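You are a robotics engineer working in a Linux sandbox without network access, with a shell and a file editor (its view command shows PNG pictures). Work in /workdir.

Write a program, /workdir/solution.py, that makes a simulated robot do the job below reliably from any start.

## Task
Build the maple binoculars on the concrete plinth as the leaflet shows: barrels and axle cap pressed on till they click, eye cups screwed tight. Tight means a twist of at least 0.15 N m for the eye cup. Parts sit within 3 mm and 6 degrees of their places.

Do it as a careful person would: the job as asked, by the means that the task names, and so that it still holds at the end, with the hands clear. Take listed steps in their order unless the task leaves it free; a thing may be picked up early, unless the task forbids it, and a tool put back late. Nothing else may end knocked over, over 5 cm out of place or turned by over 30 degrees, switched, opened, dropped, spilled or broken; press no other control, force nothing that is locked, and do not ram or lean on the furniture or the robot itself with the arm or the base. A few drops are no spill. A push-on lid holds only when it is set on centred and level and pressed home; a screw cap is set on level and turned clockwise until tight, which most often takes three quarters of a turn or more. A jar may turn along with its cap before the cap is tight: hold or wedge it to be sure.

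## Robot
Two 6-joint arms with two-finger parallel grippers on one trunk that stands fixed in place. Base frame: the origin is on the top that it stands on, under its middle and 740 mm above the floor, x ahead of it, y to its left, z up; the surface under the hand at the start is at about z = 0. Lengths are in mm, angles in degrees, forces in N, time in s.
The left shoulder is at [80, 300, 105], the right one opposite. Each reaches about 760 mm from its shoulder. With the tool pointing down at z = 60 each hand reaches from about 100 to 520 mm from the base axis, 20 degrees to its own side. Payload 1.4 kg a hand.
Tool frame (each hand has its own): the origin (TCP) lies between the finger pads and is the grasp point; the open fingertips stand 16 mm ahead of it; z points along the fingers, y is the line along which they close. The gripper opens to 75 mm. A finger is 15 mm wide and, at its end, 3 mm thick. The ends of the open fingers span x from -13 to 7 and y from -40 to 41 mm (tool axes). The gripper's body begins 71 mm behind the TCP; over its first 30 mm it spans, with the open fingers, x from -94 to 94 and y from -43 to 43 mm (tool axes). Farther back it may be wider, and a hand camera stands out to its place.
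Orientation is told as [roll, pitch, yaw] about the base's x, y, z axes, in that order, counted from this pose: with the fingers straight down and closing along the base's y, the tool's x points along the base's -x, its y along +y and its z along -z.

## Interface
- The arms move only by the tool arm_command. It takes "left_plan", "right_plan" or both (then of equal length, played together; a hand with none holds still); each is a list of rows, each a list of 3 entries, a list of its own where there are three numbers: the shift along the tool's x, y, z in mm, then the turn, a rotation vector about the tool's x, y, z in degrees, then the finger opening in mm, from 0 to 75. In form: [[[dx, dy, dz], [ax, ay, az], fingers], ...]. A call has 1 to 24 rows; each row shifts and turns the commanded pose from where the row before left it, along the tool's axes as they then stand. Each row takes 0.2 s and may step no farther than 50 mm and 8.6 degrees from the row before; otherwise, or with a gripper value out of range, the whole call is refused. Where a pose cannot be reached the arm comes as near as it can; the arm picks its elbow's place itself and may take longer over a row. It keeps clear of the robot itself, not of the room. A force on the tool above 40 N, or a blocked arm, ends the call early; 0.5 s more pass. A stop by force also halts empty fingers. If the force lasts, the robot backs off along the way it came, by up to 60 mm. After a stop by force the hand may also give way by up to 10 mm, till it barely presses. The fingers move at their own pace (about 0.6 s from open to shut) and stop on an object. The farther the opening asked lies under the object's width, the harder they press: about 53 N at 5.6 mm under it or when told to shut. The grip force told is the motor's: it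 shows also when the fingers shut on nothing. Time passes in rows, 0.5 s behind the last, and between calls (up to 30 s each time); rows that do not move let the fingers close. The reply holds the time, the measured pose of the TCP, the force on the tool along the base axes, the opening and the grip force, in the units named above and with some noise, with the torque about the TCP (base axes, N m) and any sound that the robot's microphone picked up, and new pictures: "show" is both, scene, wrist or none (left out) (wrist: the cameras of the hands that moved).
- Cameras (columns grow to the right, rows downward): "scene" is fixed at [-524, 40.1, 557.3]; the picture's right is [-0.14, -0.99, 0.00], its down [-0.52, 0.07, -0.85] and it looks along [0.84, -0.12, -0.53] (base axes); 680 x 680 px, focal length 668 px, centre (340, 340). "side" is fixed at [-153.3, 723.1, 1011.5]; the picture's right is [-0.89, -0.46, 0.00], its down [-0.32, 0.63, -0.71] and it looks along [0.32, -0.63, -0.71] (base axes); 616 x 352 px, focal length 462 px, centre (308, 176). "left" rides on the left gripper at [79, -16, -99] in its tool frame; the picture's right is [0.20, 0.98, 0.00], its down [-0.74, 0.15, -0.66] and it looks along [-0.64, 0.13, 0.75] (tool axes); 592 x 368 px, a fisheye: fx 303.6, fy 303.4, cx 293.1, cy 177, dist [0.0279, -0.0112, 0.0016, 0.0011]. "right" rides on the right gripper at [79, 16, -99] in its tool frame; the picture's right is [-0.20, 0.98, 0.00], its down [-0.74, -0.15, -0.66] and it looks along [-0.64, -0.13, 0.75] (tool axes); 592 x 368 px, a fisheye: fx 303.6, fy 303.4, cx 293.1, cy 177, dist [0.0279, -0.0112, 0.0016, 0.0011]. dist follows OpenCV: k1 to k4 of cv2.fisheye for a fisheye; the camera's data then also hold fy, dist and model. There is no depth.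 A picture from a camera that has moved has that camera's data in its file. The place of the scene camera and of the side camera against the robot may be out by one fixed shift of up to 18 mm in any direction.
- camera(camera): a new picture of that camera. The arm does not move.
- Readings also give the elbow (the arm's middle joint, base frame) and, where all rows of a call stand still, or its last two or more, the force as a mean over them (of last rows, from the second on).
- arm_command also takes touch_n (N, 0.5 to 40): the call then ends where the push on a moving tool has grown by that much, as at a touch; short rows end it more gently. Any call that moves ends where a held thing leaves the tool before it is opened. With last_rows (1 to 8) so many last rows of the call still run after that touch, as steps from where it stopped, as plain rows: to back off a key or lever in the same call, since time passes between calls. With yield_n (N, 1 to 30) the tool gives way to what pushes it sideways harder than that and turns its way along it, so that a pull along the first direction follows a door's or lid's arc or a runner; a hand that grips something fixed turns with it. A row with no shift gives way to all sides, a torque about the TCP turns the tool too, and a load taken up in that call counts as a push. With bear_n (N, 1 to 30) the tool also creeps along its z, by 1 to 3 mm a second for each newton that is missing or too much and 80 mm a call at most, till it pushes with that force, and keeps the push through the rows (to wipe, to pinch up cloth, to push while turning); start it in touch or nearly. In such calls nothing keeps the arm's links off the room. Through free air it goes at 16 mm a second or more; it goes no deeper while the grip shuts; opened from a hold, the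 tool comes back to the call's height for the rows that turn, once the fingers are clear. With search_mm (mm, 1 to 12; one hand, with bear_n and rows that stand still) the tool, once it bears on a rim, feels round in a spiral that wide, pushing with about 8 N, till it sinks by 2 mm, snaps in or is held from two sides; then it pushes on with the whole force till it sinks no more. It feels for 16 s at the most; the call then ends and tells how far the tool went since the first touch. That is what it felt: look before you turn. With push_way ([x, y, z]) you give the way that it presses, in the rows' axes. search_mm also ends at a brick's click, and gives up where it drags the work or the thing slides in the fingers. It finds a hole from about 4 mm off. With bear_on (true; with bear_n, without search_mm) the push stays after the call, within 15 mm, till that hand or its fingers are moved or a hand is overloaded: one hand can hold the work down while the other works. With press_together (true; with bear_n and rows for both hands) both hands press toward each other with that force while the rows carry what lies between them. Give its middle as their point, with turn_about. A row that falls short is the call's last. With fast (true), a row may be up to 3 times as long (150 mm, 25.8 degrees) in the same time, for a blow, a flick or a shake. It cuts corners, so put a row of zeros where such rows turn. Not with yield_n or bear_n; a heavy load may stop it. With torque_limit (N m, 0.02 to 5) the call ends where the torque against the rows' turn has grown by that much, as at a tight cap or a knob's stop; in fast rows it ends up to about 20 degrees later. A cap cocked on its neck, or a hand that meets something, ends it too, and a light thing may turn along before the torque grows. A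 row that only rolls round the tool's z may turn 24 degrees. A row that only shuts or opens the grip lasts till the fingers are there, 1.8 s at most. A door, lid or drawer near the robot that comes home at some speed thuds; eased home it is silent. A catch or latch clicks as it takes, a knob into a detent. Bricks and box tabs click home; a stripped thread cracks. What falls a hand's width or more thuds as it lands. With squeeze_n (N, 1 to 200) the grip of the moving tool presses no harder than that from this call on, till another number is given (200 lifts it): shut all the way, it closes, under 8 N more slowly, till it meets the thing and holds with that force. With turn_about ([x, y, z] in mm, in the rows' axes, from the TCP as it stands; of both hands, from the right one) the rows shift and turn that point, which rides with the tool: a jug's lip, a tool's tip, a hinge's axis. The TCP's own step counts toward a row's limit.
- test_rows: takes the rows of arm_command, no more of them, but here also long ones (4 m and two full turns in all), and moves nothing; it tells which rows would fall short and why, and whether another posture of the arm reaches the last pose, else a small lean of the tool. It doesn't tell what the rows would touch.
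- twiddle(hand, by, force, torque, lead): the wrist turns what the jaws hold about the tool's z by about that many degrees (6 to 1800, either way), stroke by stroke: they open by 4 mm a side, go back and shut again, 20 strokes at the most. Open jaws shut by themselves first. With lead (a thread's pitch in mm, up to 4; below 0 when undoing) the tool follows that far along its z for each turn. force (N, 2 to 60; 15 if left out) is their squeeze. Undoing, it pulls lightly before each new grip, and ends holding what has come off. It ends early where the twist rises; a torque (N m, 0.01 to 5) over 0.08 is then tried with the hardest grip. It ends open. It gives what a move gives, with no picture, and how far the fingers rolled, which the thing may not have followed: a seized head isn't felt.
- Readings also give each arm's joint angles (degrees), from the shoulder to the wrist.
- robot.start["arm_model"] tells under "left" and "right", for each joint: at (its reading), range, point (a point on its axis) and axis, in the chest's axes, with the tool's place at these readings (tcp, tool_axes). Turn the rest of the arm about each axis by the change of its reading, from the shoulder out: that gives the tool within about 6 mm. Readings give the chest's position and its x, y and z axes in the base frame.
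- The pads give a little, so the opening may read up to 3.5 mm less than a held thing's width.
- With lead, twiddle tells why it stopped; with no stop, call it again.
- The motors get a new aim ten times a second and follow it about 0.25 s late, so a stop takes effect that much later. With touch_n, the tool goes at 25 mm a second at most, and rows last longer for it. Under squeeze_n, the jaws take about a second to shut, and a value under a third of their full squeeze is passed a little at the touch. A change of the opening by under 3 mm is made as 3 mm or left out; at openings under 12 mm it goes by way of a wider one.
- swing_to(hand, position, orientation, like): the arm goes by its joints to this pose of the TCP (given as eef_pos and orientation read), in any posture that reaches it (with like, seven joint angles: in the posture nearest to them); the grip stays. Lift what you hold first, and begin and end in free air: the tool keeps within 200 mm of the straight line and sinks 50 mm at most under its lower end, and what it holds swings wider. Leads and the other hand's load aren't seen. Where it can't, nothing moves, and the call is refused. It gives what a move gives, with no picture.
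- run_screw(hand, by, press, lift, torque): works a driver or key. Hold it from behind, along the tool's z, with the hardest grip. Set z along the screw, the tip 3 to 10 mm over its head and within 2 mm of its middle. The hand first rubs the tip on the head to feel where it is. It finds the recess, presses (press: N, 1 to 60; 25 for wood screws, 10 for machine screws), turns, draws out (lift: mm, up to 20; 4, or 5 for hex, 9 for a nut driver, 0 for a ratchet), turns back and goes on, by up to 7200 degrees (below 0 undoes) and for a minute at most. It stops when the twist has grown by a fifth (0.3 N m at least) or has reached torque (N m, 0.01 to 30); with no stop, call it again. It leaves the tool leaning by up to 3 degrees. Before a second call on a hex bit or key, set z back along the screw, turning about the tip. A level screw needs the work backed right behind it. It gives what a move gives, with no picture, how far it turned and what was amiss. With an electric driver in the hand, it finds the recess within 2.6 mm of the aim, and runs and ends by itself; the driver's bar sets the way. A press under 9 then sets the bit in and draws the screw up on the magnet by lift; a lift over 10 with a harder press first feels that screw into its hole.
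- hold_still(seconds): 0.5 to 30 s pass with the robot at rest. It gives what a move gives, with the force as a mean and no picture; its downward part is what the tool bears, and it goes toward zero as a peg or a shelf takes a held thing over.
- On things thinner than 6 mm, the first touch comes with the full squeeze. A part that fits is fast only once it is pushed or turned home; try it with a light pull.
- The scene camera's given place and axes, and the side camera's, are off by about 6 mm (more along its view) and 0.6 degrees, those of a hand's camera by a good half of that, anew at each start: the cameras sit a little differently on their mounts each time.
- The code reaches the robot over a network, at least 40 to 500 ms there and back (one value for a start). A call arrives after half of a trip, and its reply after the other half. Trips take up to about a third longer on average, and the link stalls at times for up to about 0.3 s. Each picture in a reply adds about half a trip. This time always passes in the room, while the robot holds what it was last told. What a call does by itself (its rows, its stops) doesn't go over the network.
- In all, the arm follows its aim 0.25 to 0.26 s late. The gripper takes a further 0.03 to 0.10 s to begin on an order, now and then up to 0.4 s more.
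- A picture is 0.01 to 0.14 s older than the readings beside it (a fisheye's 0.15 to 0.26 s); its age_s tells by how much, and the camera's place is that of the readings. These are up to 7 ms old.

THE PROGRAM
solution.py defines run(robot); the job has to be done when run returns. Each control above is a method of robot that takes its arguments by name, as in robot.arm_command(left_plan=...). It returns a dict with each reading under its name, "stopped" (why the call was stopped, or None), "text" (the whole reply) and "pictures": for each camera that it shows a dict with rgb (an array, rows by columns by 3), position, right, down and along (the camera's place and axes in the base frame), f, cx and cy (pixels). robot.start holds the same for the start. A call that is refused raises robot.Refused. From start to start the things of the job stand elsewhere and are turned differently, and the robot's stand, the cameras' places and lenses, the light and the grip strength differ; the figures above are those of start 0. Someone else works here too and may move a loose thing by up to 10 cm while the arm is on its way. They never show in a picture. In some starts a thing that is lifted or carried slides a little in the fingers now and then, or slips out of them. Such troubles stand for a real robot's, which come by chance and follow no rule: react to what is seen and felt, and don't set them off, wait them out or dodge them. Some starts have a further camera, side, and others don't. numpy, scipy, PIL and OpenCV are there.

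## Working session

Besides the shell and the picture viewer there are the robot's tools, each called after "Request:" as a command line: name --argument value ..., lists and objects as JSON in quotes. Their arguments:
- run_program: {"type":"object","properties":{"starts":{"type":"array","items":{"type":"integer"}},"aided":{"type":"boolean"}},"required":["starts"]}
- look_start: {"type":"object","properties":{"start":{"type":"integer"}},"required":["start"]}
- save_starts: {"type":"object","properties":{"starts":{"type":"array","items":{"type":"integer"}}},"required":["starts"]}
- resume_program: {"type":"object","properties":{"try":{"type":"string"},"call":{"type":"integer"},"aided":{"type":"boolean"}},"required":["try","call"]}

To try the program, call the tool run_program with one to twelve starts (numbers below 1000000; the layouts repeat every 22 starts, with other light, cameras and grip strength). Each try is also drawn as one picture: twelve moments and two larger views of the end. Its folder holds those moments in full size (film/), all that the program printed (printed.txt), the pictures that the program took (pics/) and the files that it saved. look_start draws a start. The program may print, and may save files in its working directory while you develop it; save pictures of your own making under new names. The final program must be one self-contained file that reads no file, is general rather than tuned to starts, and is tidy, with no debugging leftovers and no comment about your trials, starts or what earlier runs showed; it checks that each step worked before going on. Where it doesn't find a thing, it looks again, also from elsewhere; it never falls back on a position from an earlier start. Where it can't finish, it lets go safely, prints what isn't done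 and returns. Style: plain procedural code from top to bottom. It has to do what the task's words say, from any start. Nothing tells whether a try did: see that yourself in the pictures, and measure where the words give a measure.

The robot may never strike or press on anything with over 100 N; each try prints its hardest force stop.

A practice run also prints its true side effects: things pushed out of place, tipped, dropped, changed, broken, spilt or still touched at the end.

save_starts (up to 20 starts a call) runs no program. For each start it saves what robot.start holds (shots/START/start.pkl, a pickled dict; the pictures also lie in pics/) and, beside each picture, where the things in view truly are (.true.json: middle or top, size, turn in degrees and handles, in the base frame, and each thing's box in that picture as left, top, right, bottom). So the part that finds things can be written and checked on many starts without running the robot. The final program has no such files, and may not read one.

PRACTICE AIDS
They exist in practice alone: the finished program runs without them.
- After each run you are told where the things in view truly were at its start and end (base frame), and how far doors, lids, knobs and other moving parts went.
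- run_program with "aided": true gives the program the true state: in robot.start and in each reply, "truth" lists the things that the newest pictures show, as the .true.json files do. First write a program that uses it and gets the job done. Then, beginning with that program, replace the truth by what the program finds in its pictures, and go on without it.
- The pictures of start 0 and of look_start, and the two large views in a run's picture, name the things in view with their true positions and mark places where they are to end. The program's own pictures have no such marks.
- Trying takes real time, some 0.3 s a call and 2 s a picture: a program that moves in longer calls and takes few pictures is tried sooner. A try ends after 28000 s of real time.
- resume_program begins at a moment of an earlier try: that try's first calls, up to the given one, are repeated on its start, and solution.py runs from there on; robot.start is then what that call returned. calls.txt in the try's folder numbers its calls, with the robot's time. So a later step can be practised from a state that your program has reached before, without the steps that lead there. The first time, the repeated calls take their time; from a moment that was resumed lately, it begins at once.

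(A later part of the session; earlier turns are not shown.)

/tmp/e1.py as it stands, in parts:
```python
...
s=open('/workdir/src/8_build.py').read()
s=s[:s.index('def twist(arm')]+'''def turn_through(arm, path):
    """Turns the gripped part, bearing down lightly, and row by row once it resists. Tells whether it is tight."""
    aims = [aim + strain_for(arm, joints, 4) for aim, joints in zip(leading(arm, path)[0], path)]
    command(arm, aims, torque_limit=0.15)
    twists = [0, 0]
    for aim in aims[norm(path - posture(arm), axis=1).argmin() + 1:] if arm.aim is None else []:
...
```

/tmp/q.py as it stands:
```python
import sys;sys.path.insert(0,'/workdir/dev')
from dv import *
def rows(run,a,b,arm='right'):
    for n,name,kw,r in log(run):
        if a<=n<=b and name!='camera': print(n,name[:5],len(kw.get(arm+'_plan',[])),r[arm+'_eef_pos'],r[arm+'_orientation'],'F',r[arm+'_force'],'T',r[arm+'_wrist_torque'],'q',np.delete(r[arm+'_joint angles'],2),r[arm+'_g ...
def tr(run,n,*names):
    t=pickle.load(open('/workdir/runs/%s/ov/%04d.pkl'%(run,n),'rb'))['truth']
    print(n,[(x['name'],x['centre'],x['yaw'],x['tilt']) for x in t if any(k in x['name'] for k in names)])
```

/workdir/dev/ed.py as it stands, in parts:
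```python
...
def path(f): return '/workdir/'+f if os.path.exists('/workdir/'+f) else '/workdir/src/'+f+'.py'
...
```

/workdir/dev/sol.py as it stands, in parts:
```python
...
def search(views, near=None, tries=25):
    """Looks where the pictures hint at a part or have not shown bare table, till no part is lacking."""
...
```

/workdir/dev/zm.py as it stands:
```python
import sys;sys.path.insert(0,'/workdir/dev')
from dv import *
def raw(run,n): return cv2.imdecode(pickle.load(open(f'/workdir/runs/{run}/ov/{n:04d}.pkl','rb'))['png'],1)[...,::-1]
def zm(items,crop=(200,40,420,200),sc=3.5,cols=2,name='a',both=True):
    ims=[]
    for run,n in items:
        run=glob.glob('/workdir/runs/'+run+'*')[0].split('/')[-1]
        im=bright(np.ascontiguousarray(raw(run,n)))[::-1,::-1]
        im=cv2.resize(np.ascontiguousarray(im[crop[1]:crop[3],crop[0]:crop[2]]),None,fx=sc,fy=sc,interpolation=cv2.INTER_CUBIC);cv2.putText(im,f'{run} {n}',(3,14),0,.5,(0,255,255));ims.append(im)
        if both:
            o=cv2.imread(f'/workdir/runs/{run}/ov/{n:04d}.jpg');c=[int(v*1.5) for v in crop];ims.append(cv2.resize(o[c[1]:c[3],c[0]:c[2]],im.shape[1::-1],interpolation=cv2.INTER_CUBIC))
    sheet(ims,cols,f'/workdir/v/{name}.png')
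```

View /workdir/v/a.png

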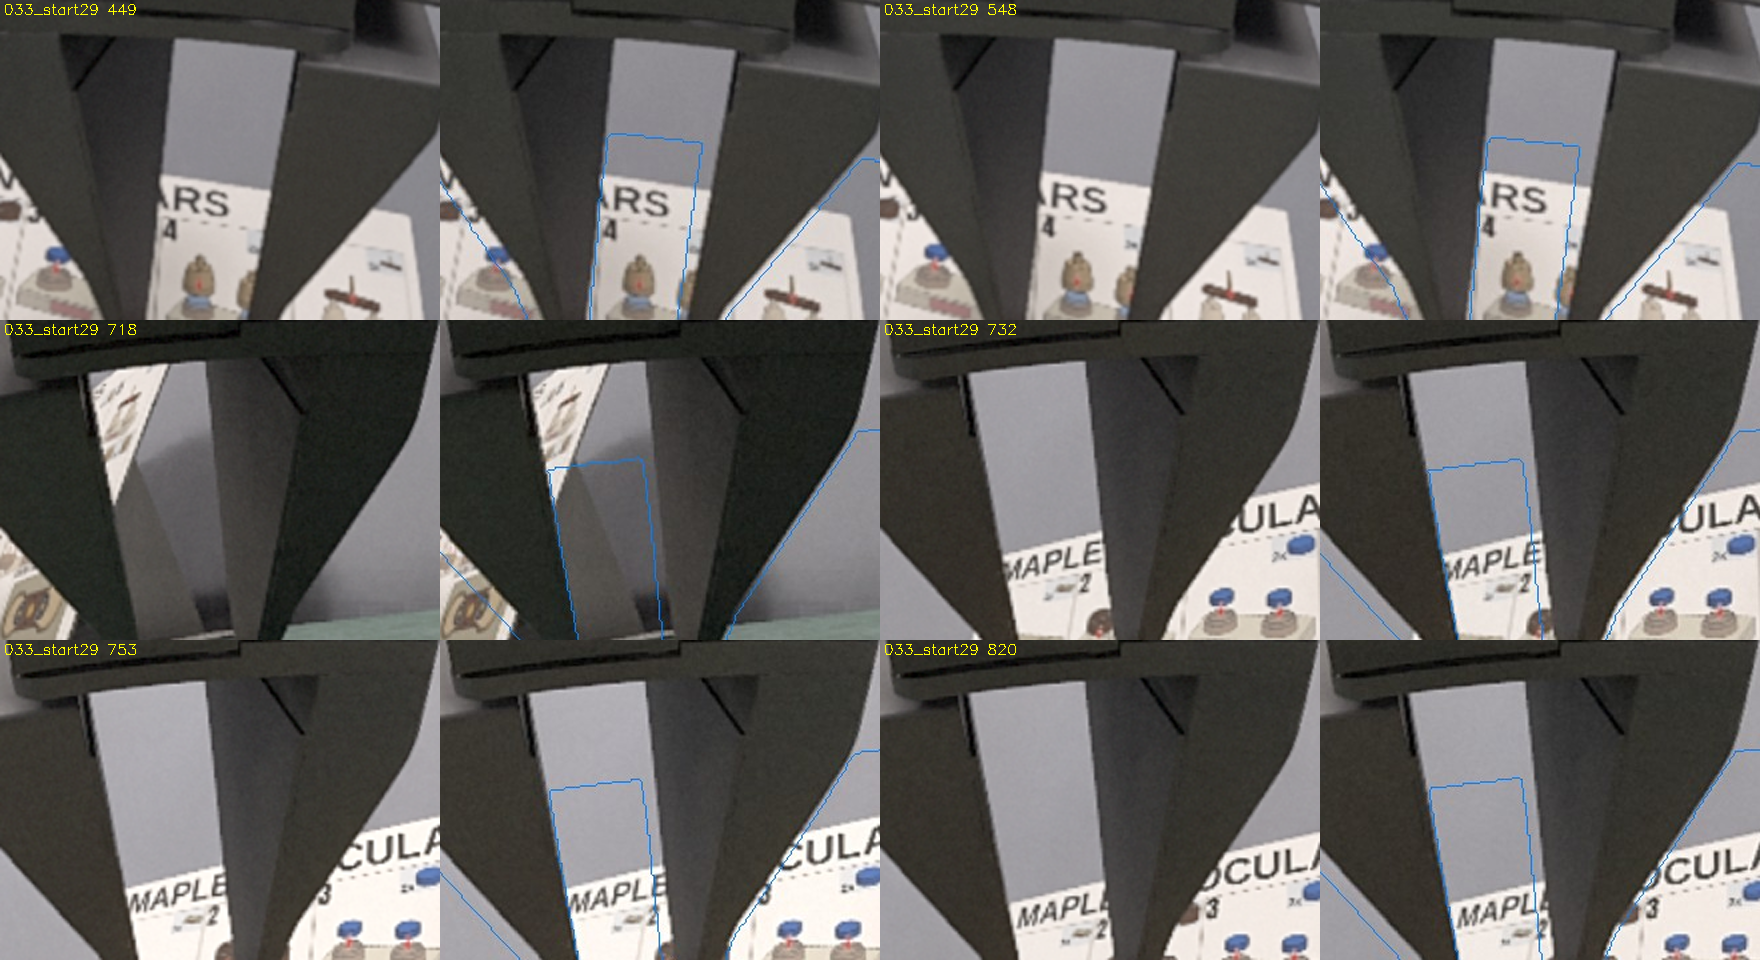

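```bash
cd /workdir; python3 -c "
import sys;sys.path.insert(0,'dev')
from zm import *
zm([('033_start29',n) for n in (449,548,718,732,753,820)],crop=(220,190,400,350),sc=2.4,cols=4)"; cat > /tmp/a.py <<'E'
exec(open('/tmp/q.py').read())
for n in (709,711,718,722,732,753,759,820,944,952): 
    try: tr('033_start29',n,'eyepiece','housing','ring')
    except Exception as e: print(n,e)
E
python3 /tmp/a.py
```

```text
709 [('eyepiece yoke', [386.0, 168.0, 148.0], 173.0, 0), ('prism housing', [341.0, 175.0, 149.0], 172.0, 0), ('prism housing', [431.0, 163.0, 149.0], -7.0, 0), ('long eyepiece', [355.0, 173.0, 166.0], -44.0, 0), ('short eyepiece', [438.0, -258.0, 7.0], 5.0, 0), ('dioptre ring', [417.0, 165.0, 159.0], -41.0, 0), ('focus ring', [386.0, 168.0, 160.0], 60.0, 0)]
711 [('eyepiece yoke', [386.0, 168.0, 148.0], 173.0, 0), ('prism housing', [341.0, 175.0, 149.0], 172.0, 0), ('prism housing', [431.0, 163.0, 149.0], -7.0, 0), ('long eyepiece', [355.0, 173.0, 166.0], -44.0, 0), ('short eyepiece', [438.0, -258.0, 7.0], 5.0, 0), ('dioptre ring', [417.0, 165.0, 159.0], -41.0, 0), ('focus ring', [386.0, 168.0, 160.0], 60.0, 0)]
718 [('eyepiece yoke', [386.0, 168.0, 148.0], 173.0, 0), ('prism housing', [341.0, 175.0, 149.0], 172.0, 0), ('prism housing', [431.0, 163.0, 149.0], -7.0, 0), ('long eyepiece', [355.0, 173.0, 166.0], -44.0, 0), ('short eyepiece', [438.0, -258.0, 7.0], 4.0, 0), ('dioptre ring', [417.0, 165.0, 159.0], -41.0, 0), ('focus ring', [386.0, 168.0, 160.0], 60.0, 0)]
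722 [('eyepiece yoke', [386.0, 168.0, 148.0], 173.0, 0), ('prism housing', [341.0, 175.0, 149.0], 172.0, 0), ('prism housing', [431.0, 163.0, 149.0], -7.0, 0), ('long eyepiece', [355.0, 173.0, 166.0], -44.0, 0), ('short eyepiece', [417.0, 164.0, 202.0], -13.0, 2), ('dioptre ring', [417.0, 165.0, 159.0], -41.0, 0), ('focus ring', [386.0, 168.0, 160.0], 60.0, 0)]
732 [('eyepiece yoke', [386.0, 168.0, 148.0], 172.0, 0), ('prism housing', [341.0, 175.0, 149.0], 172.0, 0), ('prism housing', [431.0, 163.0, 149.0], -7.0, 0), ('long eyepiece', [355.0, 173.0, 166.0], -44.0, 0), ('short eyepiece', [420.0, 166.0, 195.0], -14.0, 1), ('dioptre ring', [417.0, 165.0, 159.0], -41.0, 0), ('focus ring', [386.0, 168.0, 160.0], 60.0, 0)]
753 [('eyepiece yoke', [386.0, 169.0, 148.0], 173.0, 0), ('prism housing', [341.0, 175.0, 149.0], 172.0, 0), ('prism housing', [432.0, 163.0, 149.0], -8.0, 0), ('long eyepiece', [355.0, 173.0, 166.0], -43.0, 0), ('short eyepiece', [421.0, 167.0, 196.0], -14.0, 2), ('dioptre ring', [418.0, 166.0, 159.0], -41.0, 0), ('focus ring', [386.0, 169.0, 160.0], 61.0, 0)]
759 [Errno 2] No such file or directory: '/workdir/runs/033_start29/ov/0759.pkl'
820 [('eyepiece yoke', [386.0, 169.0, 148.0], 173.0, 0), ('prism housing', [341.0, 175.0, 149.0], 172.0, 0), ('prism housing', [432.0, 163.0, 149.0], -8.0, 0), ('long eyepiece', [355.0, 173.0, 166.0], -43.0, 0), ('short eyepiece', [419.0, 166.0, 200.0], -14.0, 4), ('dioptre ring', [418.0, 165.0, 159.0], -41.0, 0), ('focus ring', [386.0, 169.0, 160.0], 61.0, 0)]
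944 [('eyepiece yoke', [387.0, 169.0, 148.0], 173.0, 0), ('prism housing', [341.0, 175.0, 149.0], 172.0, 0), ('prism housing', [432.0, 163.0, 149.0], -8.0, 0), ('long eyepiece', [356.0, 173.0, 166.0], -43.0, 0), ('short eyepiece', [423.0, 164.0, 221.0], -27.0, 6), ('dioptre ring', [418.0, 166.0, 159.0], -41.0, 0), ('focus ring', [387.0, 169.0, 160.0], 61.0, 0)]
952 [Errno 2] No such file or directory: '/workdir/runs/033_start29/ov/0952.pkl'
```

View /workdir/v/a.png

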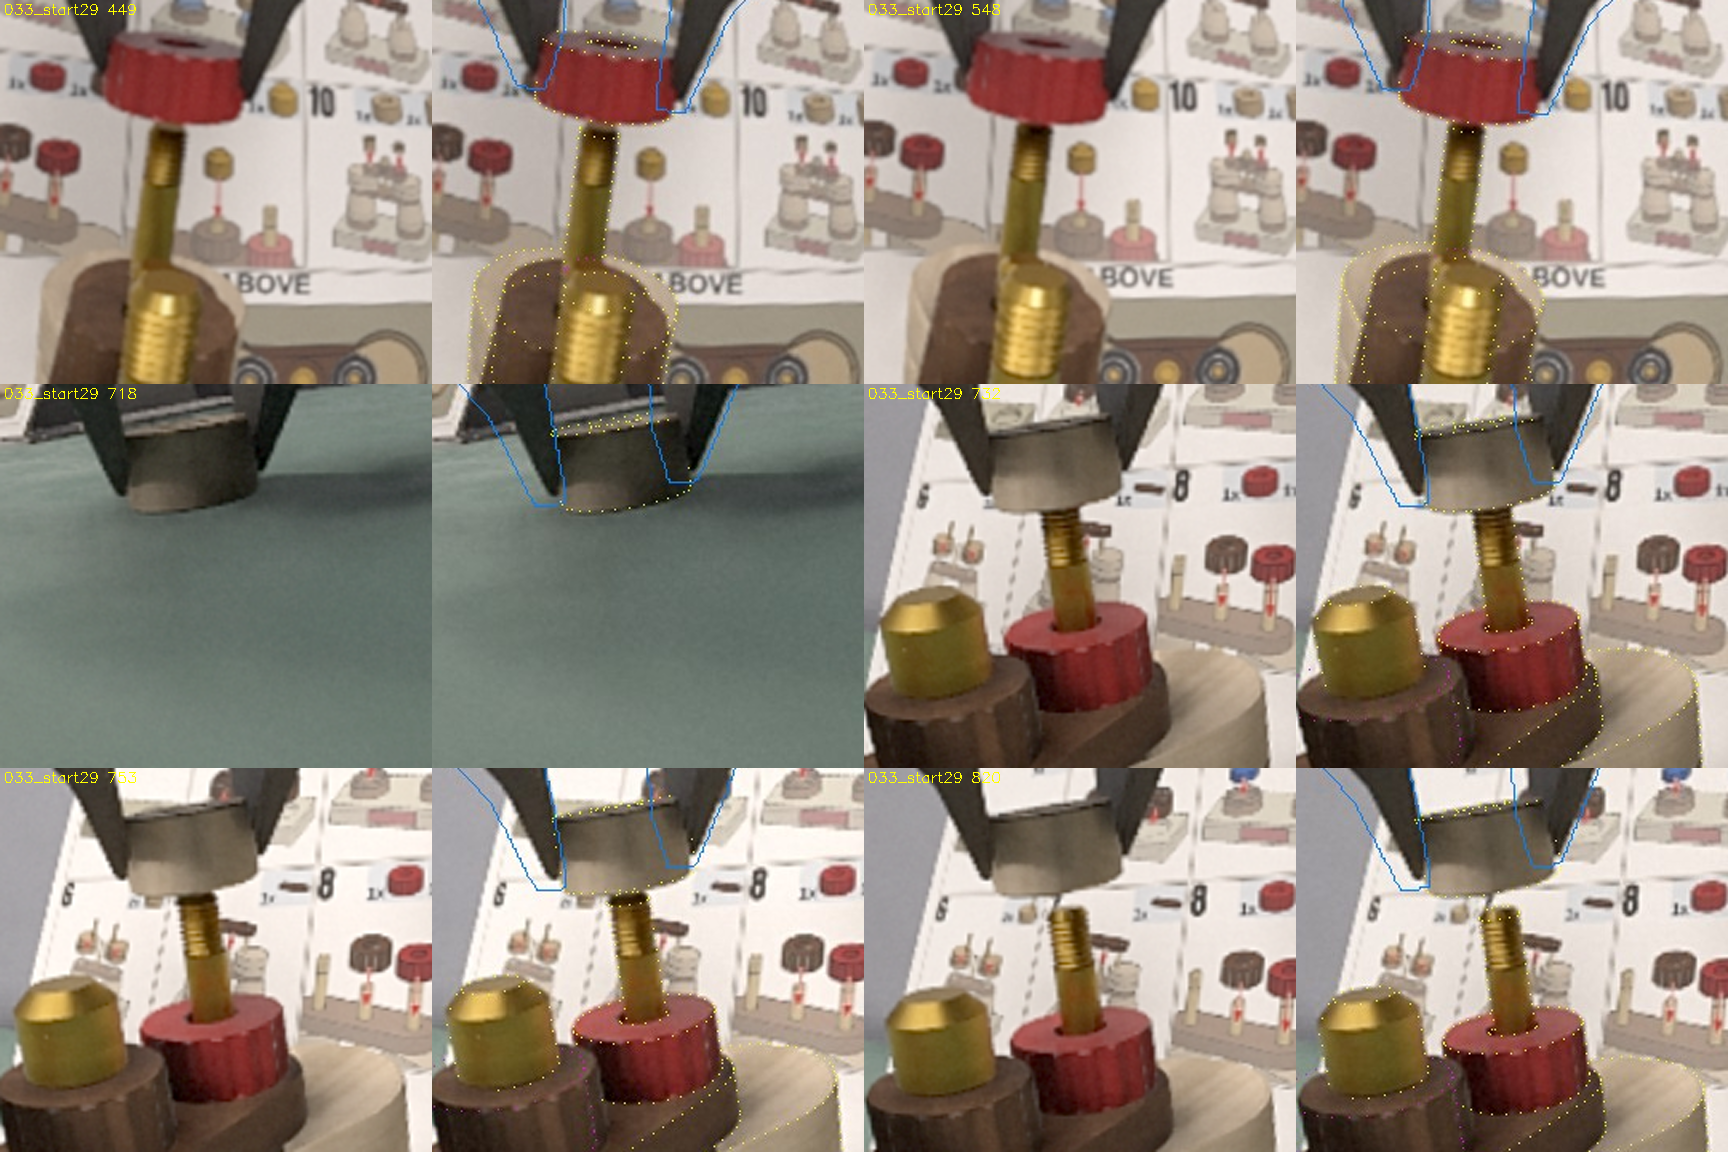

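```bash
cd /workdir; cat dev/pecks.py; cat > /tmp/pk2.py <<'E'
import re,glob,sys,collections
rows=[]
for f in sorted(glob.glob('/workdir/runs/%s*/log.txt'%sys.argv[1])):
    cur=None
    for l in open(f):
        m=re.search(r'^\[(\d+)\]\s+pick (\w+) ([a-z ]+)\d+ at \[(.*?)\] slant (\d+) w (\d+) cost ([\d.]+) tilt (-?\d+)',l)
        if m: pk=m
        m=re.search(r'^\[(\d+)\]\s+engage ([a-z ]+)$',l)
        if m: cur=dict(run=f.split('/')[-2][-2:],name=m[2].strip(),tilt=int(pk[8]),cost=float(pk[7]),n0=int(m[1]),pecks=0,slid=0,end=None,ok=0);rows.append(cur)
        if cur and not cur['end']:
            if 'PECK' in l: cur['pecks']+=1
            if 'SLID' in l: cur['slid']+=1
            if 'engage ->' in l or 'PRINT' in l: cur['end']=int(l[1:l.index(']')]);cur['ok']='engage ->' in l
by=collections.defaultdict(list)
for r in rows: by[r['name']].append(r)
for k,v in by.items():
    print(k,' | '.join('t%d c%.0f:%d%s%s(%d)'%(r['tilt'],r['cost'],r['pecks'],'s'*r['slid'],'' if r['ok'] else 'X',(r['end'] or r['n0'])-r['n0']) for r in sorted(v,key=lambda r:r['tilt'])))
E
python3 /tmp/pk2.py 033
```

```text
import glob,re,sys,collections
R=collections.defaultdict(list)
for f in sorted(sum([glob.glob(f'/workdir/runs/{a}*/log.txt') for a in sys.argv[1:]],[])):
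    name=None
    for l in open(f):
        m=re.match(r'\[(\d+)\] +(\w+) ?(.*)',l)
        if not m: continue
        if m[2]=='engage' and '->' not in m[3]: name=m[3].strip();P=[];n0=int(m[1]);R[name].append([f.split('/')[-2],P,False,0])
        elif m[2]=='line_up' and name: P.append([float(x) for x in re.search(r'got \[(.*?)\]',l)[1].split()])
        elif m[2]=='engage' and name: R[name][-1][2:]=True,int(m[1])-n0
for k,v in R.items():
    print(k)
    print('   '+'; '.join('%s:%s%s(%d)'%(r.split('start')[1],'' if ok else 'FAIL ',' '.join('%.1f,%.1f'%tuple(p) for p in (P if len(P)<5 else P[:2]+P[-1:]))+('' if len(P)<5 else ' x%d'%len(P)),n) for r,P,ok,n in v))
lens hood t0 c7:1(7) | t17 c6:1s(17) | t17 c6:1(4) | t17 c7:1(2) | t17 c6:1(10) | t17 c6:1(5) | t17 c6:1(11) | t17 c6:1(7) | t17 c6:1(5) | t17 c7:1(10) | t17 c6:1(17) | t17 c6:1(7) | t17 c6:1(4) | t17 c6:1ssssss(24) | t17 c6:1(5) | t25 c7:1(5) | t25 c6:1(14) | t35 c7:2(31)
lens t-24 c12:1(16) | t10 c8:1(25) | t17 c6:1(16) | t17 c6:1(5) | t17 c6:1(7) | t17 c6:1(7) | t17 c6:1(11) | t17 c6:1(4) | t17 c6:1(7) | t17 c6:1(6) | t17 c6:1(4) | t17 c5:1(13) | t17 c5:1(8) | t17 c6:1(8) | t17 c6:1(8) | t17 c5:1(8) | t17 c6:1(6) | t17 c6:1(5)
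barrel t17 c3:1(15) | t17 c3:1(7) | t17 c3:1(15) | t17 c3:1(14) | t17 c3:1(22) | t17 c3:1(12) | t17 c2:16sssssssssssX(510) | t17 c3:1(16) | t17 c3:16sssX(272) | t17 c4:1(9) | t17 c3:1(21) | t17 c3:1(13) | t25 c3:1(10) | t25 c3:1(18) | t25 c3:1(9) | t25 c3:16sssX(524) | t25 c4:7ss(224) | t25 c3:1(15)
bridge t10 c5:1(16) | t17 c5:1(10) | t17 c5:1(10) | t17 c4:1s(23) | t17 c5:1(10) | t17 c4:1(4) | t25 c4:1(4)
prism housing t0 c13:1(24) | t0 c6:1(24) | t10 c7:1(17) | t17 c4:1s(8) | t17 c5:1(8) | t17 c9:1(10) | t17 c5:1(2) | t25 c6:1(13) | t25 c4:16ssX(283) | t25 c5:1(2) | t25 c8:1(10) | t25 c5:1(7) | t35 c10:1(10)
yoke t25 c6:1(22) | t35 c7:1(25) | t35 c15:1(5) | t35 c7:1(8) | t35 c8:1(8) | t44 c22:1(9)
focus ring t25 c7:1(9) | t25 c7:1(11) | t35 c8:1(20) | t35 c9:1(3) | t35 c7:1(5) | t44 c10:1(13)
dioptre ring t25 c7:1(25) | t35 c9:1(7) | t35 c9:1(5) | t35 c8:9s(238) | t35 c8:2(27) | t44 c8:7ss(101)
axle cap t25 c7:1(14) | t25 c7:1(10) | t25 c7:1(8) | t25 c7:1(16) | t44 c11:2s(59) | t44 c9:1(8)
long eyepiece t25 c6:1(7) | t25 c7:1(9) | t35 c7:1(19) | t35 c7:1(18) | t35 c6:1(14) | t44 c9:1(24)
short eyepiece t25 c7:1(26) | t25 c7:1(11) | t25 c8:1(8) | t25 c6:1(11) | t35 c7:1(11) | t49 c14:16ssssssX(211)
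eye cup t17 c6:1(4) | t25 c5:1(14) | t25 c5:1(22) | t25 c5:1(13) | t25 c5:1(7) | t25 c5:1(11) | t25 c5:1(10) | t25 c6:1(11) | t35 c5:1(17) | t49 c10:1(14)
```

```bash
cd /workdir; for f in runs/033_*; do grep -v "stops so far" $f/log.txt | awk -v r=${f: -2} '/ pick [lr]/{match($0,/pick [a-z]+ [a-z ]+/);n=substr($0,RSTART+5,RLENGTH-5);match($0,/tilt -?[0-9]+/);t=substr($0,RSTART,RLENGTH);k=0;pe=0} /PECK/{pe++} /SLID/{k++; if(k<=2){match($0,/HELD.*SLID/);print r,$1,n,t,"pecks",pe,substr($0,RSTART,RLENGTH)}}'; done; grep '!!' runs/033_start29/log.txt | grep -v "stops so far" | cut -c1-250 | tail -8
```

```text
25 [130] right lens hood tilt 17 pecks 0 HELD 75% step [-0.81  0.07 -0.03 -0.24  0.71  0.07] SLID
25 [237] right barrel tilt 17 pecks 0 HELD 82% step [ 0.42 -0.03  0.08 -0.09  1.74  0.03] SLID
25 [271] right barrel tilt 25 pecks 0 HELD 80% step [ 0.47 -0.09 -0.26  0.11  1.74 -0.05] SLID
29 [219] left barrel tilt 25 pecks 0 HELD 79% step [ 0.6  -0.16 -0.6  -0.08  1.74  0.08] SLID
29 [259] left barrel tilt 25 pecks 0 HELD 79% step [ 0.59 -0.07  0.25 -0.1   2.19  0.08] SLID
29 [319] left prism housing tilt 17 pecks 0 HELD 87% step [ 0.46 -0.24 -0.7  -0.17  0.73 -0.62] SLID
29 [347] left prism housing tilt 35 pecks 0 HELD 84% step [ 0.48 -0.23 -0.39 -0.15  1.18  0.42] SLID
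29 [465] left dioptre ring tilt 44 pecks 2 HELD 73% step [ 0.34  0.19  0.43 -0.12  3.    0.15] SLID
29 [468] left dioptre ring tilt 44 pecks 2 HELD 96% step [-0.08 -0.14 -0.74  0.05 -2.5  -0.07] SLID
29 [584] right axle cap tilt 44 pecks 0 HELD 91% step [ 0.21 -0.14  1.19 -0.69  9.73  0.67] SLID
29 [738] right short eyepiece tilt 49 pecks 0 HELD 64% step [ 1.48 -0.89 -1.58  0.69  1.39 -0.78] SLID
29 [750] right short eyepiece tilt 49 pecks 0 HELD 62% step [ 1.03  0.75 -1.87 -0.58  2.3   0.73] SLID
30 [117] right lens hood tilt 25 pecks 0 HELD 69% step [-0.95  0.22  0.04 -0.78  0.99  0.36] SLID
30 [197] right barrel tilt 17 pecks 0 HELD 80% step [ 0.39 -0.03  0.07  0.01  1.85  0.  ] SLID
30 [225] right barrel tilt 17 pecks 0 HELD 80% step [ 0.39  0.04 -0.22 -0.11  1.54  0.03] SLID
30 [371] right prism housing tilt 25 pecks 6 HELD 45% step [ 0.11  1.32 -0.39  5.09  2.05  8.16] SLID
30 [483] right prism housing tilt 25 pecks 11 HELD 46% step [-0.92  0.24  0.6   0.21 -0.45  3.87] SLID
31 [83] left lens hood tilt 17 pecks 0 HELD 61% step [ 0.17 -0.21 -0.13  1.02  0.99 -0.32] SLID
31 [318] right barrel tilt 25 pecks 0 HELD 81% step [ 0.5   0.19 -0.09 -0.26  1.97  0.14] SLID
31 [363] right barrel tilt 25 pecks 1 HELD 85% step [ 2.06 -0.17 -1.25  0.29  1.99 -0.13] SLID
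31 [897] right barrel tilt 25 pecks 0 HELD 81% step [ 0.54  0.14 -0.17 -0.15  1.85  0.07] SLID
31 [939] right barrel tilt 25 pecks 1 HELD 81% step [-0.85  0.29  0.09  0.07 -0.31 -0.02] SLID
31 [1146] right bridge tilt 17 pecks 0 HELD 97% step [ 0.37  0.15 -0.66 -0.17  0.19  0.14] SLID
31 [1155] right bridge tilt 17 pecks 0 HELD 95% step [ 0.03  0.03 -0.11 -0.09  0.47  0.1 ] SLID
31 [1491] right short eyepiece tilt 25 pecks 0 HELD 89% step [ 0.83  0.14 -1.11  0.53  3.1  -0.3 ] SLID
32 [220] right barrel tilt 17 pecks 0 HELD 79% step [ 0.37  0.25  0.25 -0.27  1.9   0.1 ] SLID
33 [70] right barrel tilt -39 pecks 0 HELD 97% step [ 0.62  0.24 -0.72 -0.21  1.84  0.32] SLID
33 [72] right barrel tilt -39 pecks 0 HELD 94% step [-1.74 -0.43  1.38  0.2  -1.92 -0.31] SLID
33 [260] right barrel tilt 17 pecks 0 HELD 78% step [ 0.37  0.05 -0.25 -0.1   1.69  0.04] SLID
33 [291] right barrel tilt 17 pecks 1 HELD 46% step [-0.29 -1.4  -2.88  1.28 -0.16 -0.43] SLID
35 [207] right barrel tilt 17 pecks 0 HELD 82% step [ 0.52 -0.17  0.09  0.28  2.07 -0.09] SLID
35 [244] right barrel tilt 17 pecks 0 HELD 84% step [ 0.95  0.33 -0.43 -0.45  2.    0.17] SLID
35 [264] right barrel tilt 17 pecks 1 HELD 87% step [ 2.51  0.09 -2.23 -0.    0.97 -0.  ] SLID
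37 [66] right barrel tilt -39 pecks 0 HELD 77% step [-0.93 -0.31  0.77  0.13 -0.53 -0.17] SLID
37 [68] right barrel tilt -39 pecks 0 HELD 98% step [ 0.76  0.39 -0.8  -0.28  1.63  0.44] SLID
37 [234] right barrel tilt 17 pecks 0 HELD 82% step [ 0.39  0.02  0.   -0.1   1.76  0.03] SLID
37 [264] right barrel tilt 17 pecks 0 HELD 82% step [ 0.36  0.2   0.02 -0.28  1.74  0.11] SLID
37 [504] left dioptre ring tilt 35 pecks 0 HELD 85% step [ 4.46 -0.08 -0.18 -0.85 -4.32  0.53] SLID
39 [112] right lens hood tilt 17 pecks 0 HELD 74% step [ 2.67  0.54 -2.67 -0.14  1.48  0.02] SLID
39 [115] right lens hood tilt 17 pecks 0 HELD 78% step [-2.01 -0.33  1.79  0.05 -1.39  0.01] SLID
39 [219] right barrel tilt 17 pecks 0 HELD 81% step [ 0.46  0.31 -0.41 -0.3   1.67  0.1 ] SLID
   !! #240  heard: snap
   !! #273  heard: snap
```

```bash
cd /workdir; cat /tmp/i1.py; python3 /tmp/i1.py 033_start29 568 590; python3 /tmp/i1.py 033_start29 647 668;  python3 /tmp/i1.py 033_start29 958 970; cat > /tmp/a.py <<'E'
exec(open('/tmp/q.py').read())
rows('033_start29',566,573)
rows('033_start29',645,652,'left')
rows('033_start29',955,964,'left')
tr('033_start29',646,'long')
tr('033_start29',660,'long')
E
python3 /tmp/a.py
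```

```text
import sys;sys.path.insert(0,'/workdir/dev')
from dv import *
R=recs(f'/workdir/runs/{sys.argv[1]}/inch.pkl')
a,b=int(sys.argv[2]),int(sys.argv[3])
for n,tag,q,kk,ch,got,lead in R:
    if a<=n<=b: print(n,'want',ch,'got',got,'kick',kk[:,0],'rub',lead[0,:3])
569 want [ 0.   -0.31  0.   -0.71  0.73  0.74] got [ 0.   -0.48  0.97 -0.66  0.8   0.91] kick [0.95 0.95] rub [0.64 0.47 0.39]
570 want [ 0.    0.21 -1.05  0.    0.   -0.02] got [ 0.   -0.1  -0.41 -0.   -0.01 -0.02] kick [0.95 0.95] rub [0.64 0.47 0.39]
571 want [ 0.    0.    0.   -0.46  0.    0.  ] got [ 0.    0.    0.49 -0.4   0.    0.  ] kick [0.95 0.95] rub [0.64 0.47 0.39]
572 want [ 0.   -0.24  0.   -0.42  0.    0.  ] got [ 0.   -0.3   1.85 -1.37  0.    0.  ] kick [0.95 0.95] rub [0.64 0.47 0.39]
573 want [ 0.    0.   -1.72  0.86  0.07  0.11] got [ 0.14  0.   -0.11  0.11 -0.    0.  ] kick [0.95 0.95] rub [0.64 0.47 0.39]
574 want [ 0.    0.   -1.64  0.76  0.56  0.53] got [-0.05 -0.   -0.1   0.11  0.38  0.61] kick [0.95 0.95] rub [0.64 0.47 0.39]
575 want [ 0.    0.05 -1.63  0.72  0.   -0.21] got [ 0.02  0.   -0.1  -0.   -0.09 -0.01] kick [0.95 0.95] rub [0.64 0.47 0.39]
576 want [ 0.    0.06 -1.55  0.74  0.21 -0.05] got [ 0.13  0.   -0.42  0.21  0.01  0.  ] kick [0.95 0.95] rub [0.64 0.47 0.39]
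577 want [ 0.    0.   -1.04  0.44  0.68  0.35] got [-0.05  0.   -0.11  0.01  0.26 -0.  ] kick [0.95 0.95] rub [0.64 0.47 0.39]
579 want [ 0.   -0.51  0.   -0.1   0.    0.36] got [ 0.   -0.82  0.7  -0.18 -0.18  0.4 ] kick [0.95 0.95] rub [0.64 0.47 0.39]
580 want [ 0.   -0.03  0.   -0.47  0.   -0.65] got [ 0.    0.02  0.6  -0.6   0.   -0.49] kick [0.95 0.95] rub [0.64 0.47 0.39]
582 want [ 0.   -0.3   0.   -0.31  0.    0.39] got [ 0.   -0.41  0.61 -0.51  0.    0.5 ] kick [0.95 0.95] rub [0.64 0.47 0.39]
583 want [ 0.   -0.19  0.   -0.28  0.   -0.1 ] got [ 0.   -0.4   1.02 -0.72  0.   -0.11] kick [0.95 0.95] rub [0.64 0.47 0.39]
585 want [ 0.   -0.44  0.   -0.21  0.   -0.14] got [ 0.   -0.6   0.9  -0.71  0.   -0.1 ] kick [0.95 0.95] rub [0.64 0.47 0.39]
586 want [ 0.   -0.28  0.   -0.23  0.   -0.04] got [ 0.    0.02  1.11 -0.91  0.    0.  ] kick [0.95 0.95] rub [0.64 0.47 0.39]
588 want [ 0.   -0.83  0.   -0.18  0.   -0.09] got [-0.1  -1.44  1.1  -0.05 -0.    0.  ] kick [0.95 0.95] rub [0.64 0.47 0.39]
589 want [ 0.    0.07  0.   -1.06  0.    0.95] got [ 0.04  0.03  0.89 -1.42  0.    0.89] kick [0.95 0.95] rub [0.64 0.47 0.39]
648 want [0.   0.   1.02 0.36 0.54 0.45] got [ 0.07 -0.32  0.62 -0.29  0.49 -0.01] kick [0.86 1.37] rub [0.64 0.46 0.47]
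649 want [-0.11  0.    1.12  0.    0.    0.54] got [ 0.11 -0.09  0.28 -0.19  0.01 -0.01] kick [0.86 1.37] rub [0.64 0.46 0.47]
650 want [-0.22  0.    1.    0.1   0.    0.56] got [-0.04  0.   -0.11  0.12 -0.   -0.  ] kick [0.86 1.37] rub [0.64 0.46 0.47]
651 want [-0.18  0.    1.1   0.    0.    0.56] got [ 0.01 -0.    0.1  -0.01  0.   -0.  ] kick [0.86 1.37] rub [0.64 0.46 0.47]
652 want [-0.2   0.    1.    0.    0.    0.56] got [-0.    0.    0.1  -0.11 -0.    0.  ] kick [0.86 1.37] rub [0.64 0.46 0.47]
653 want [-0.19  0.    0.9   0.09  0.    0.56] got [ 0.    0.   -0.1   0.11  0.    0.11] kick [0.86 1.37] rub [0.64 0.46 0.47]
654 want [-0.19  0.    0.99  0.    0.    0.47] got [-0.    0.1  -0.21  0.1  -0.    0.22] kick [0.86 1.37] rub [0.64 0.46 0.47]
655 want [-0.19  0.    1.01  0.    0.    0.28] got [ 0.   -0.11  0.11 -0.11  0.11 -0.08] kick [0.86 1.37] rub [0.64 0.46 0.47]
656 want [-0.17  0.    1.1   0.    0.    0.42] got [-0.    0.01  0.1   0.01 -0.01  0.08] kick [0.86 1.37] rub [0.64 0.46 0.47]
657 want [-0.17  0.    1.    0.    0.    0.35] got [ 0.   -0.11  0.21 -0.11  0.   -0.08] kick [0.86 1.37] rub [0.64 0.46 0.47]
664 want [-0.28  0.11  0.    1.1   0.    0.6 ] got [ 0.03  0.09 -0.6   1.14 -0.01 -0.01] kick [0.86 1.37] rub [0.63 0.49 0.47]
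665 want [-0.32  0.29  0.    0.53  0.    0.73] got [-0.17  0.09  0.    0.39  0.    0.21] kick [0.86 1.37] rub [0.63 0.49 0.47]
666 want [-0.15  0.12  0.18  0.    0.    0.56] got [-0.13  0.32  0.72  0.    0.    0.66] kick [0.99 1.37] rub [0.63 0.49 0.47]
667 want [ 0.    0.   -0.94  0.37  0.11  0.09] got [-0.01 -0.01 -0.92  0.11  0.   -0.01] kick [1.01 1.37] rub [0.63 0.49 0.47]
961 want [-0.94  0.    1.24  0.13  0.82  0.15] got [0.14 0.1  0.52 0.02 0.12 0.02] kick [1.01 1.37] rub [0.73 0.47 0.45]
962 want [-1.06  0.    0.64  0.2   0.75  0.16] got [-0.01 -0.    0.   -0.    0.11 -0.  ] kick [1.01 1.37] rub [0.73 0.47 0.45]
963 want [-1.05  0.    0.64  0.19  0.66  0.16] got [-0.  0. -0.  0. -0.  0.] kick [1.01 1.37] rub [0.73 0.47 0.45]
964 want [-1.05  0.    0.64  0.19  0.66  0.16] got [-0.13 -0.   -0.31 -0.    0.   -0.  ] kick [1.01 1.37] rub [0.73 0.47 0.45]
965 want [-0.92  0.    0.94  0.2   0.64  0.17] got [ 0. -0.  0. -0.  0.  0.] kick [1.01 1.37] rub [0.73 0.47 0.45]
966 want [-0.93  0.    0.94  0.2   0.64  0.17] got [-0.14  0.   -0.    0.   -0.   -0.  ] kick [1.01 1.37] rub [0.73 0.47 0.45]
967 want [-0.8   0.    0.94  0.2   0.63  0.17] got [0.14 0.   0.   0.   0.   0.  ] kick [1.01 1.37] rub [0.73 0.47 0.45]
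968 want [-0.93  0.    0.94  0.2   0.64  0.17] got [-0. -0. -0. -0. -0. -0.] kick [1.01 1.37] rub [0.73 0.47 0.45]
969 want [-0.93  0.    0.94  0.2   0.64  0.17] got [0.   0.   0.   0.   0.   0.11] kick [1.01 1.37] rub [0.73 0.47 0.45]
970 want [-0.93  0.    0.94  0.2   0.64  0.08] got [ 0.    0.11  0.    0.   -0.   -0.01] kick [1.01 1.37] rub [0.73 0.47 0.45]
566 arm_c 5 [376.8, 168.2, 218.2] [2.2, -47.4, 59.8] F [4.1, 6.4, 3.7] T [-0.06, 0.1, 0.03] q [54.4 40.4 38.1 54.3 83.9 -3.7] 14.3   
568 arm_c 5 [374.5, 169.5, 206.7] [1.8, -46.7, 60.2] F [0.0, -0.5, -1.0] T [0.0, 0.01, -0.02] q [54.8 39.5 42.1 52.  84.2 -3.8] 14.3   
569 arm_c 3 [375.0, 168.7, 206.8] [2.0, -46.8, 59.1] F [2.9, 4.0, 2.5] T [-0.04, 0.06, -0.03] q [54.8 39.  43.1 51.3 85.  -2.9] 14.3   
570 arm_c 4 [375.5, 169.2, 209.7] [1.9, -47.2, 59.1] F [4.8, 4.9, 4.6] T [-0.02, -0.01, 0.0] q [54.8 38.9 42.7 51.3 85.  -2.9] 14.3   
571 arm_c 3 [376.3, 169.6, 207.6] [1.9, -47.2, 59.0] F [5.4, 7.2, 4.5] T [-0.02, 0.03, 0.01] q [54.8 39.  43.2 50.9 85.  -2.9] 14.3   
572 arm_c 3 [376.0, 170.2, 200.6] [2.0, -46.8, 59.0] F [3.3, 5.7, 1.9] T [-0.02, 0.05, -0.02] q [54.8 38.7 45.  49.6 85.  -2.9] 14.3   
573 arm_c 4 [375.5, 170.3, 201.0] [1.9, -46.8, 59.1] F [0.3, -0.8, -2.0] T [0.03, 0.03, 0.01] q [54.9 38.7 44.9 49.7 85.  -2.9] 14.3   
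645 arm_c 12 [600.5, 497.3, 26.6] [0.8, -31.0, 15.0] F [5.3, 1.5, 0.1] T [0.0, 0.02, -0.04] q [-20.3  55.3  48.6  45.2  88.1  -4.5] 42.0   
647 arm_c 6 [606.1, 498.3, 20.5] [0.9, -31.5, 14.8] F [-8.4, -3.2, -3.2] T [0.07, -0.11, 0.04] q [-20.1  56.8  47.2  44.6  88.2  -4.5] 42.0   
648 arm_c 4 [605.6, 497.5, 20.5] [0.4, -31.5, 14.9] F [-1.4, -1.5, -1.3] T [0.03, 0.0, 0.01] q [-20.2  56.5  47.8  44.3  87.7  -4.5] 42.0   
649 arm_c 4 [605.0, 497.7, 20.2] [0.5, -31.5, 14.9] F [0.0, 1.3, 0.0] T [-0.03, 0.01, -0.01] q [-20.3  56.4  48.1  44.1  87.7  -4.5] 42.0   
650 arm_c 4 [605.1, 497.8, 20.3] [0.5, -31.5, 15.0] F [-0.9, 0.1, 0.1] T [-0.03, 0.03, 0.0] q [-20.3  56.4  48.   44.2  87.7  -4.5] 42.0   
651 arm_c 4 [605.1, 497.7, 20.3] [0.5, -31.5, 14.9] F [0.6, 0.3, -1.2] T [-0.03, -0.01, 0.01] q [-20.3  56.4  48.1  44.2  87.7  -4.5] 42.0   
652 arm_c 4 [604.9, 497.5, 20.0] [0.5, -31.4, 14.9] F [0.2, 0.2, -0.7] T [0.01, 0.01, -0.01] q [-20.3  56.4  48.2  44.1  87.7  -4.5] 42.0   
955 arm_c 24 [168.5, 13.7, 117.3] [-1.6, 12.9, -30.1] F [-3.2, 8.4, -2.0] T [0.12, -0.04, -0.07] q [60.8 24.7 79.7 86.  82.  30.2] 41.6   
956 arm_c 3 [169.5, 14.9, 117.5] [-1.5, 12.9, -29.9] F [0.5, -1.0, -0.2] T [-0.02, -0.03, 0.03] q [60.6 24.6 79.7 86.1 82.2 30.2] 41.6   
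958 arm_c 12 [162.1, 18.6, 40.2] [3.4, 19.4, -29.9] F [-1.0, 1.4, -1.2] T [-0.01, -0.04, -0.01] q [61.8 33.4 87.2 77.8 82.8 30.2] 41.6   
960 arm_c 7 [160.7, 17.8, 34.1] [3.2, 18.9, -30.0] F [-1.0, 0.4, 0.4] T [-0.01, -0.06, 0.02] q [62.1 33.3 88.5 76.  82.8 30.5] 41.6   
961 arm_c 4 [159.4, 20.5, 32.8] [3.4, 19.5, -29.8] F [-2.4, 2.8, -1.1] T [-0.01, -0.01, 0.05] q [62.  33.4 89.  76.  82.7 30.5] 41.6   
962 arm_c 4 [159.2, 20.3, 32.8] [3.3, 19.5, -29.8] F [-3.0, 5.3, -0.3] T [-0.05, 0.01, 0.04] q [62.  33.4 89.  76.  82.6 30.5] 41.6   
963 arm_c 4 [159.2, 20.2, 32.8] [3.3, 19.5, -29.8] F [-3.5, 5.2, -0.6] T [-0.03, -0.02, 0.03] q [62.  33.4 89.  76.  82.6 30.5] 41.6   
964 arm_c 4 [159.7, 18.6, 33.4] [3.2, 19.3, -29.9] F [-3.5, 6.4, -0.8] T [-0.03, -0.04, 0.03] q [62.1 33.4 88.7 76.  82.6 30.5] 41.6   
646 [('long eyepiece', [602.0, 504.0, 13.0], -57.0, 0)]
660 [('long eyepiece', [602.0, 504.0, 13.0], -57.0, 0)]
```

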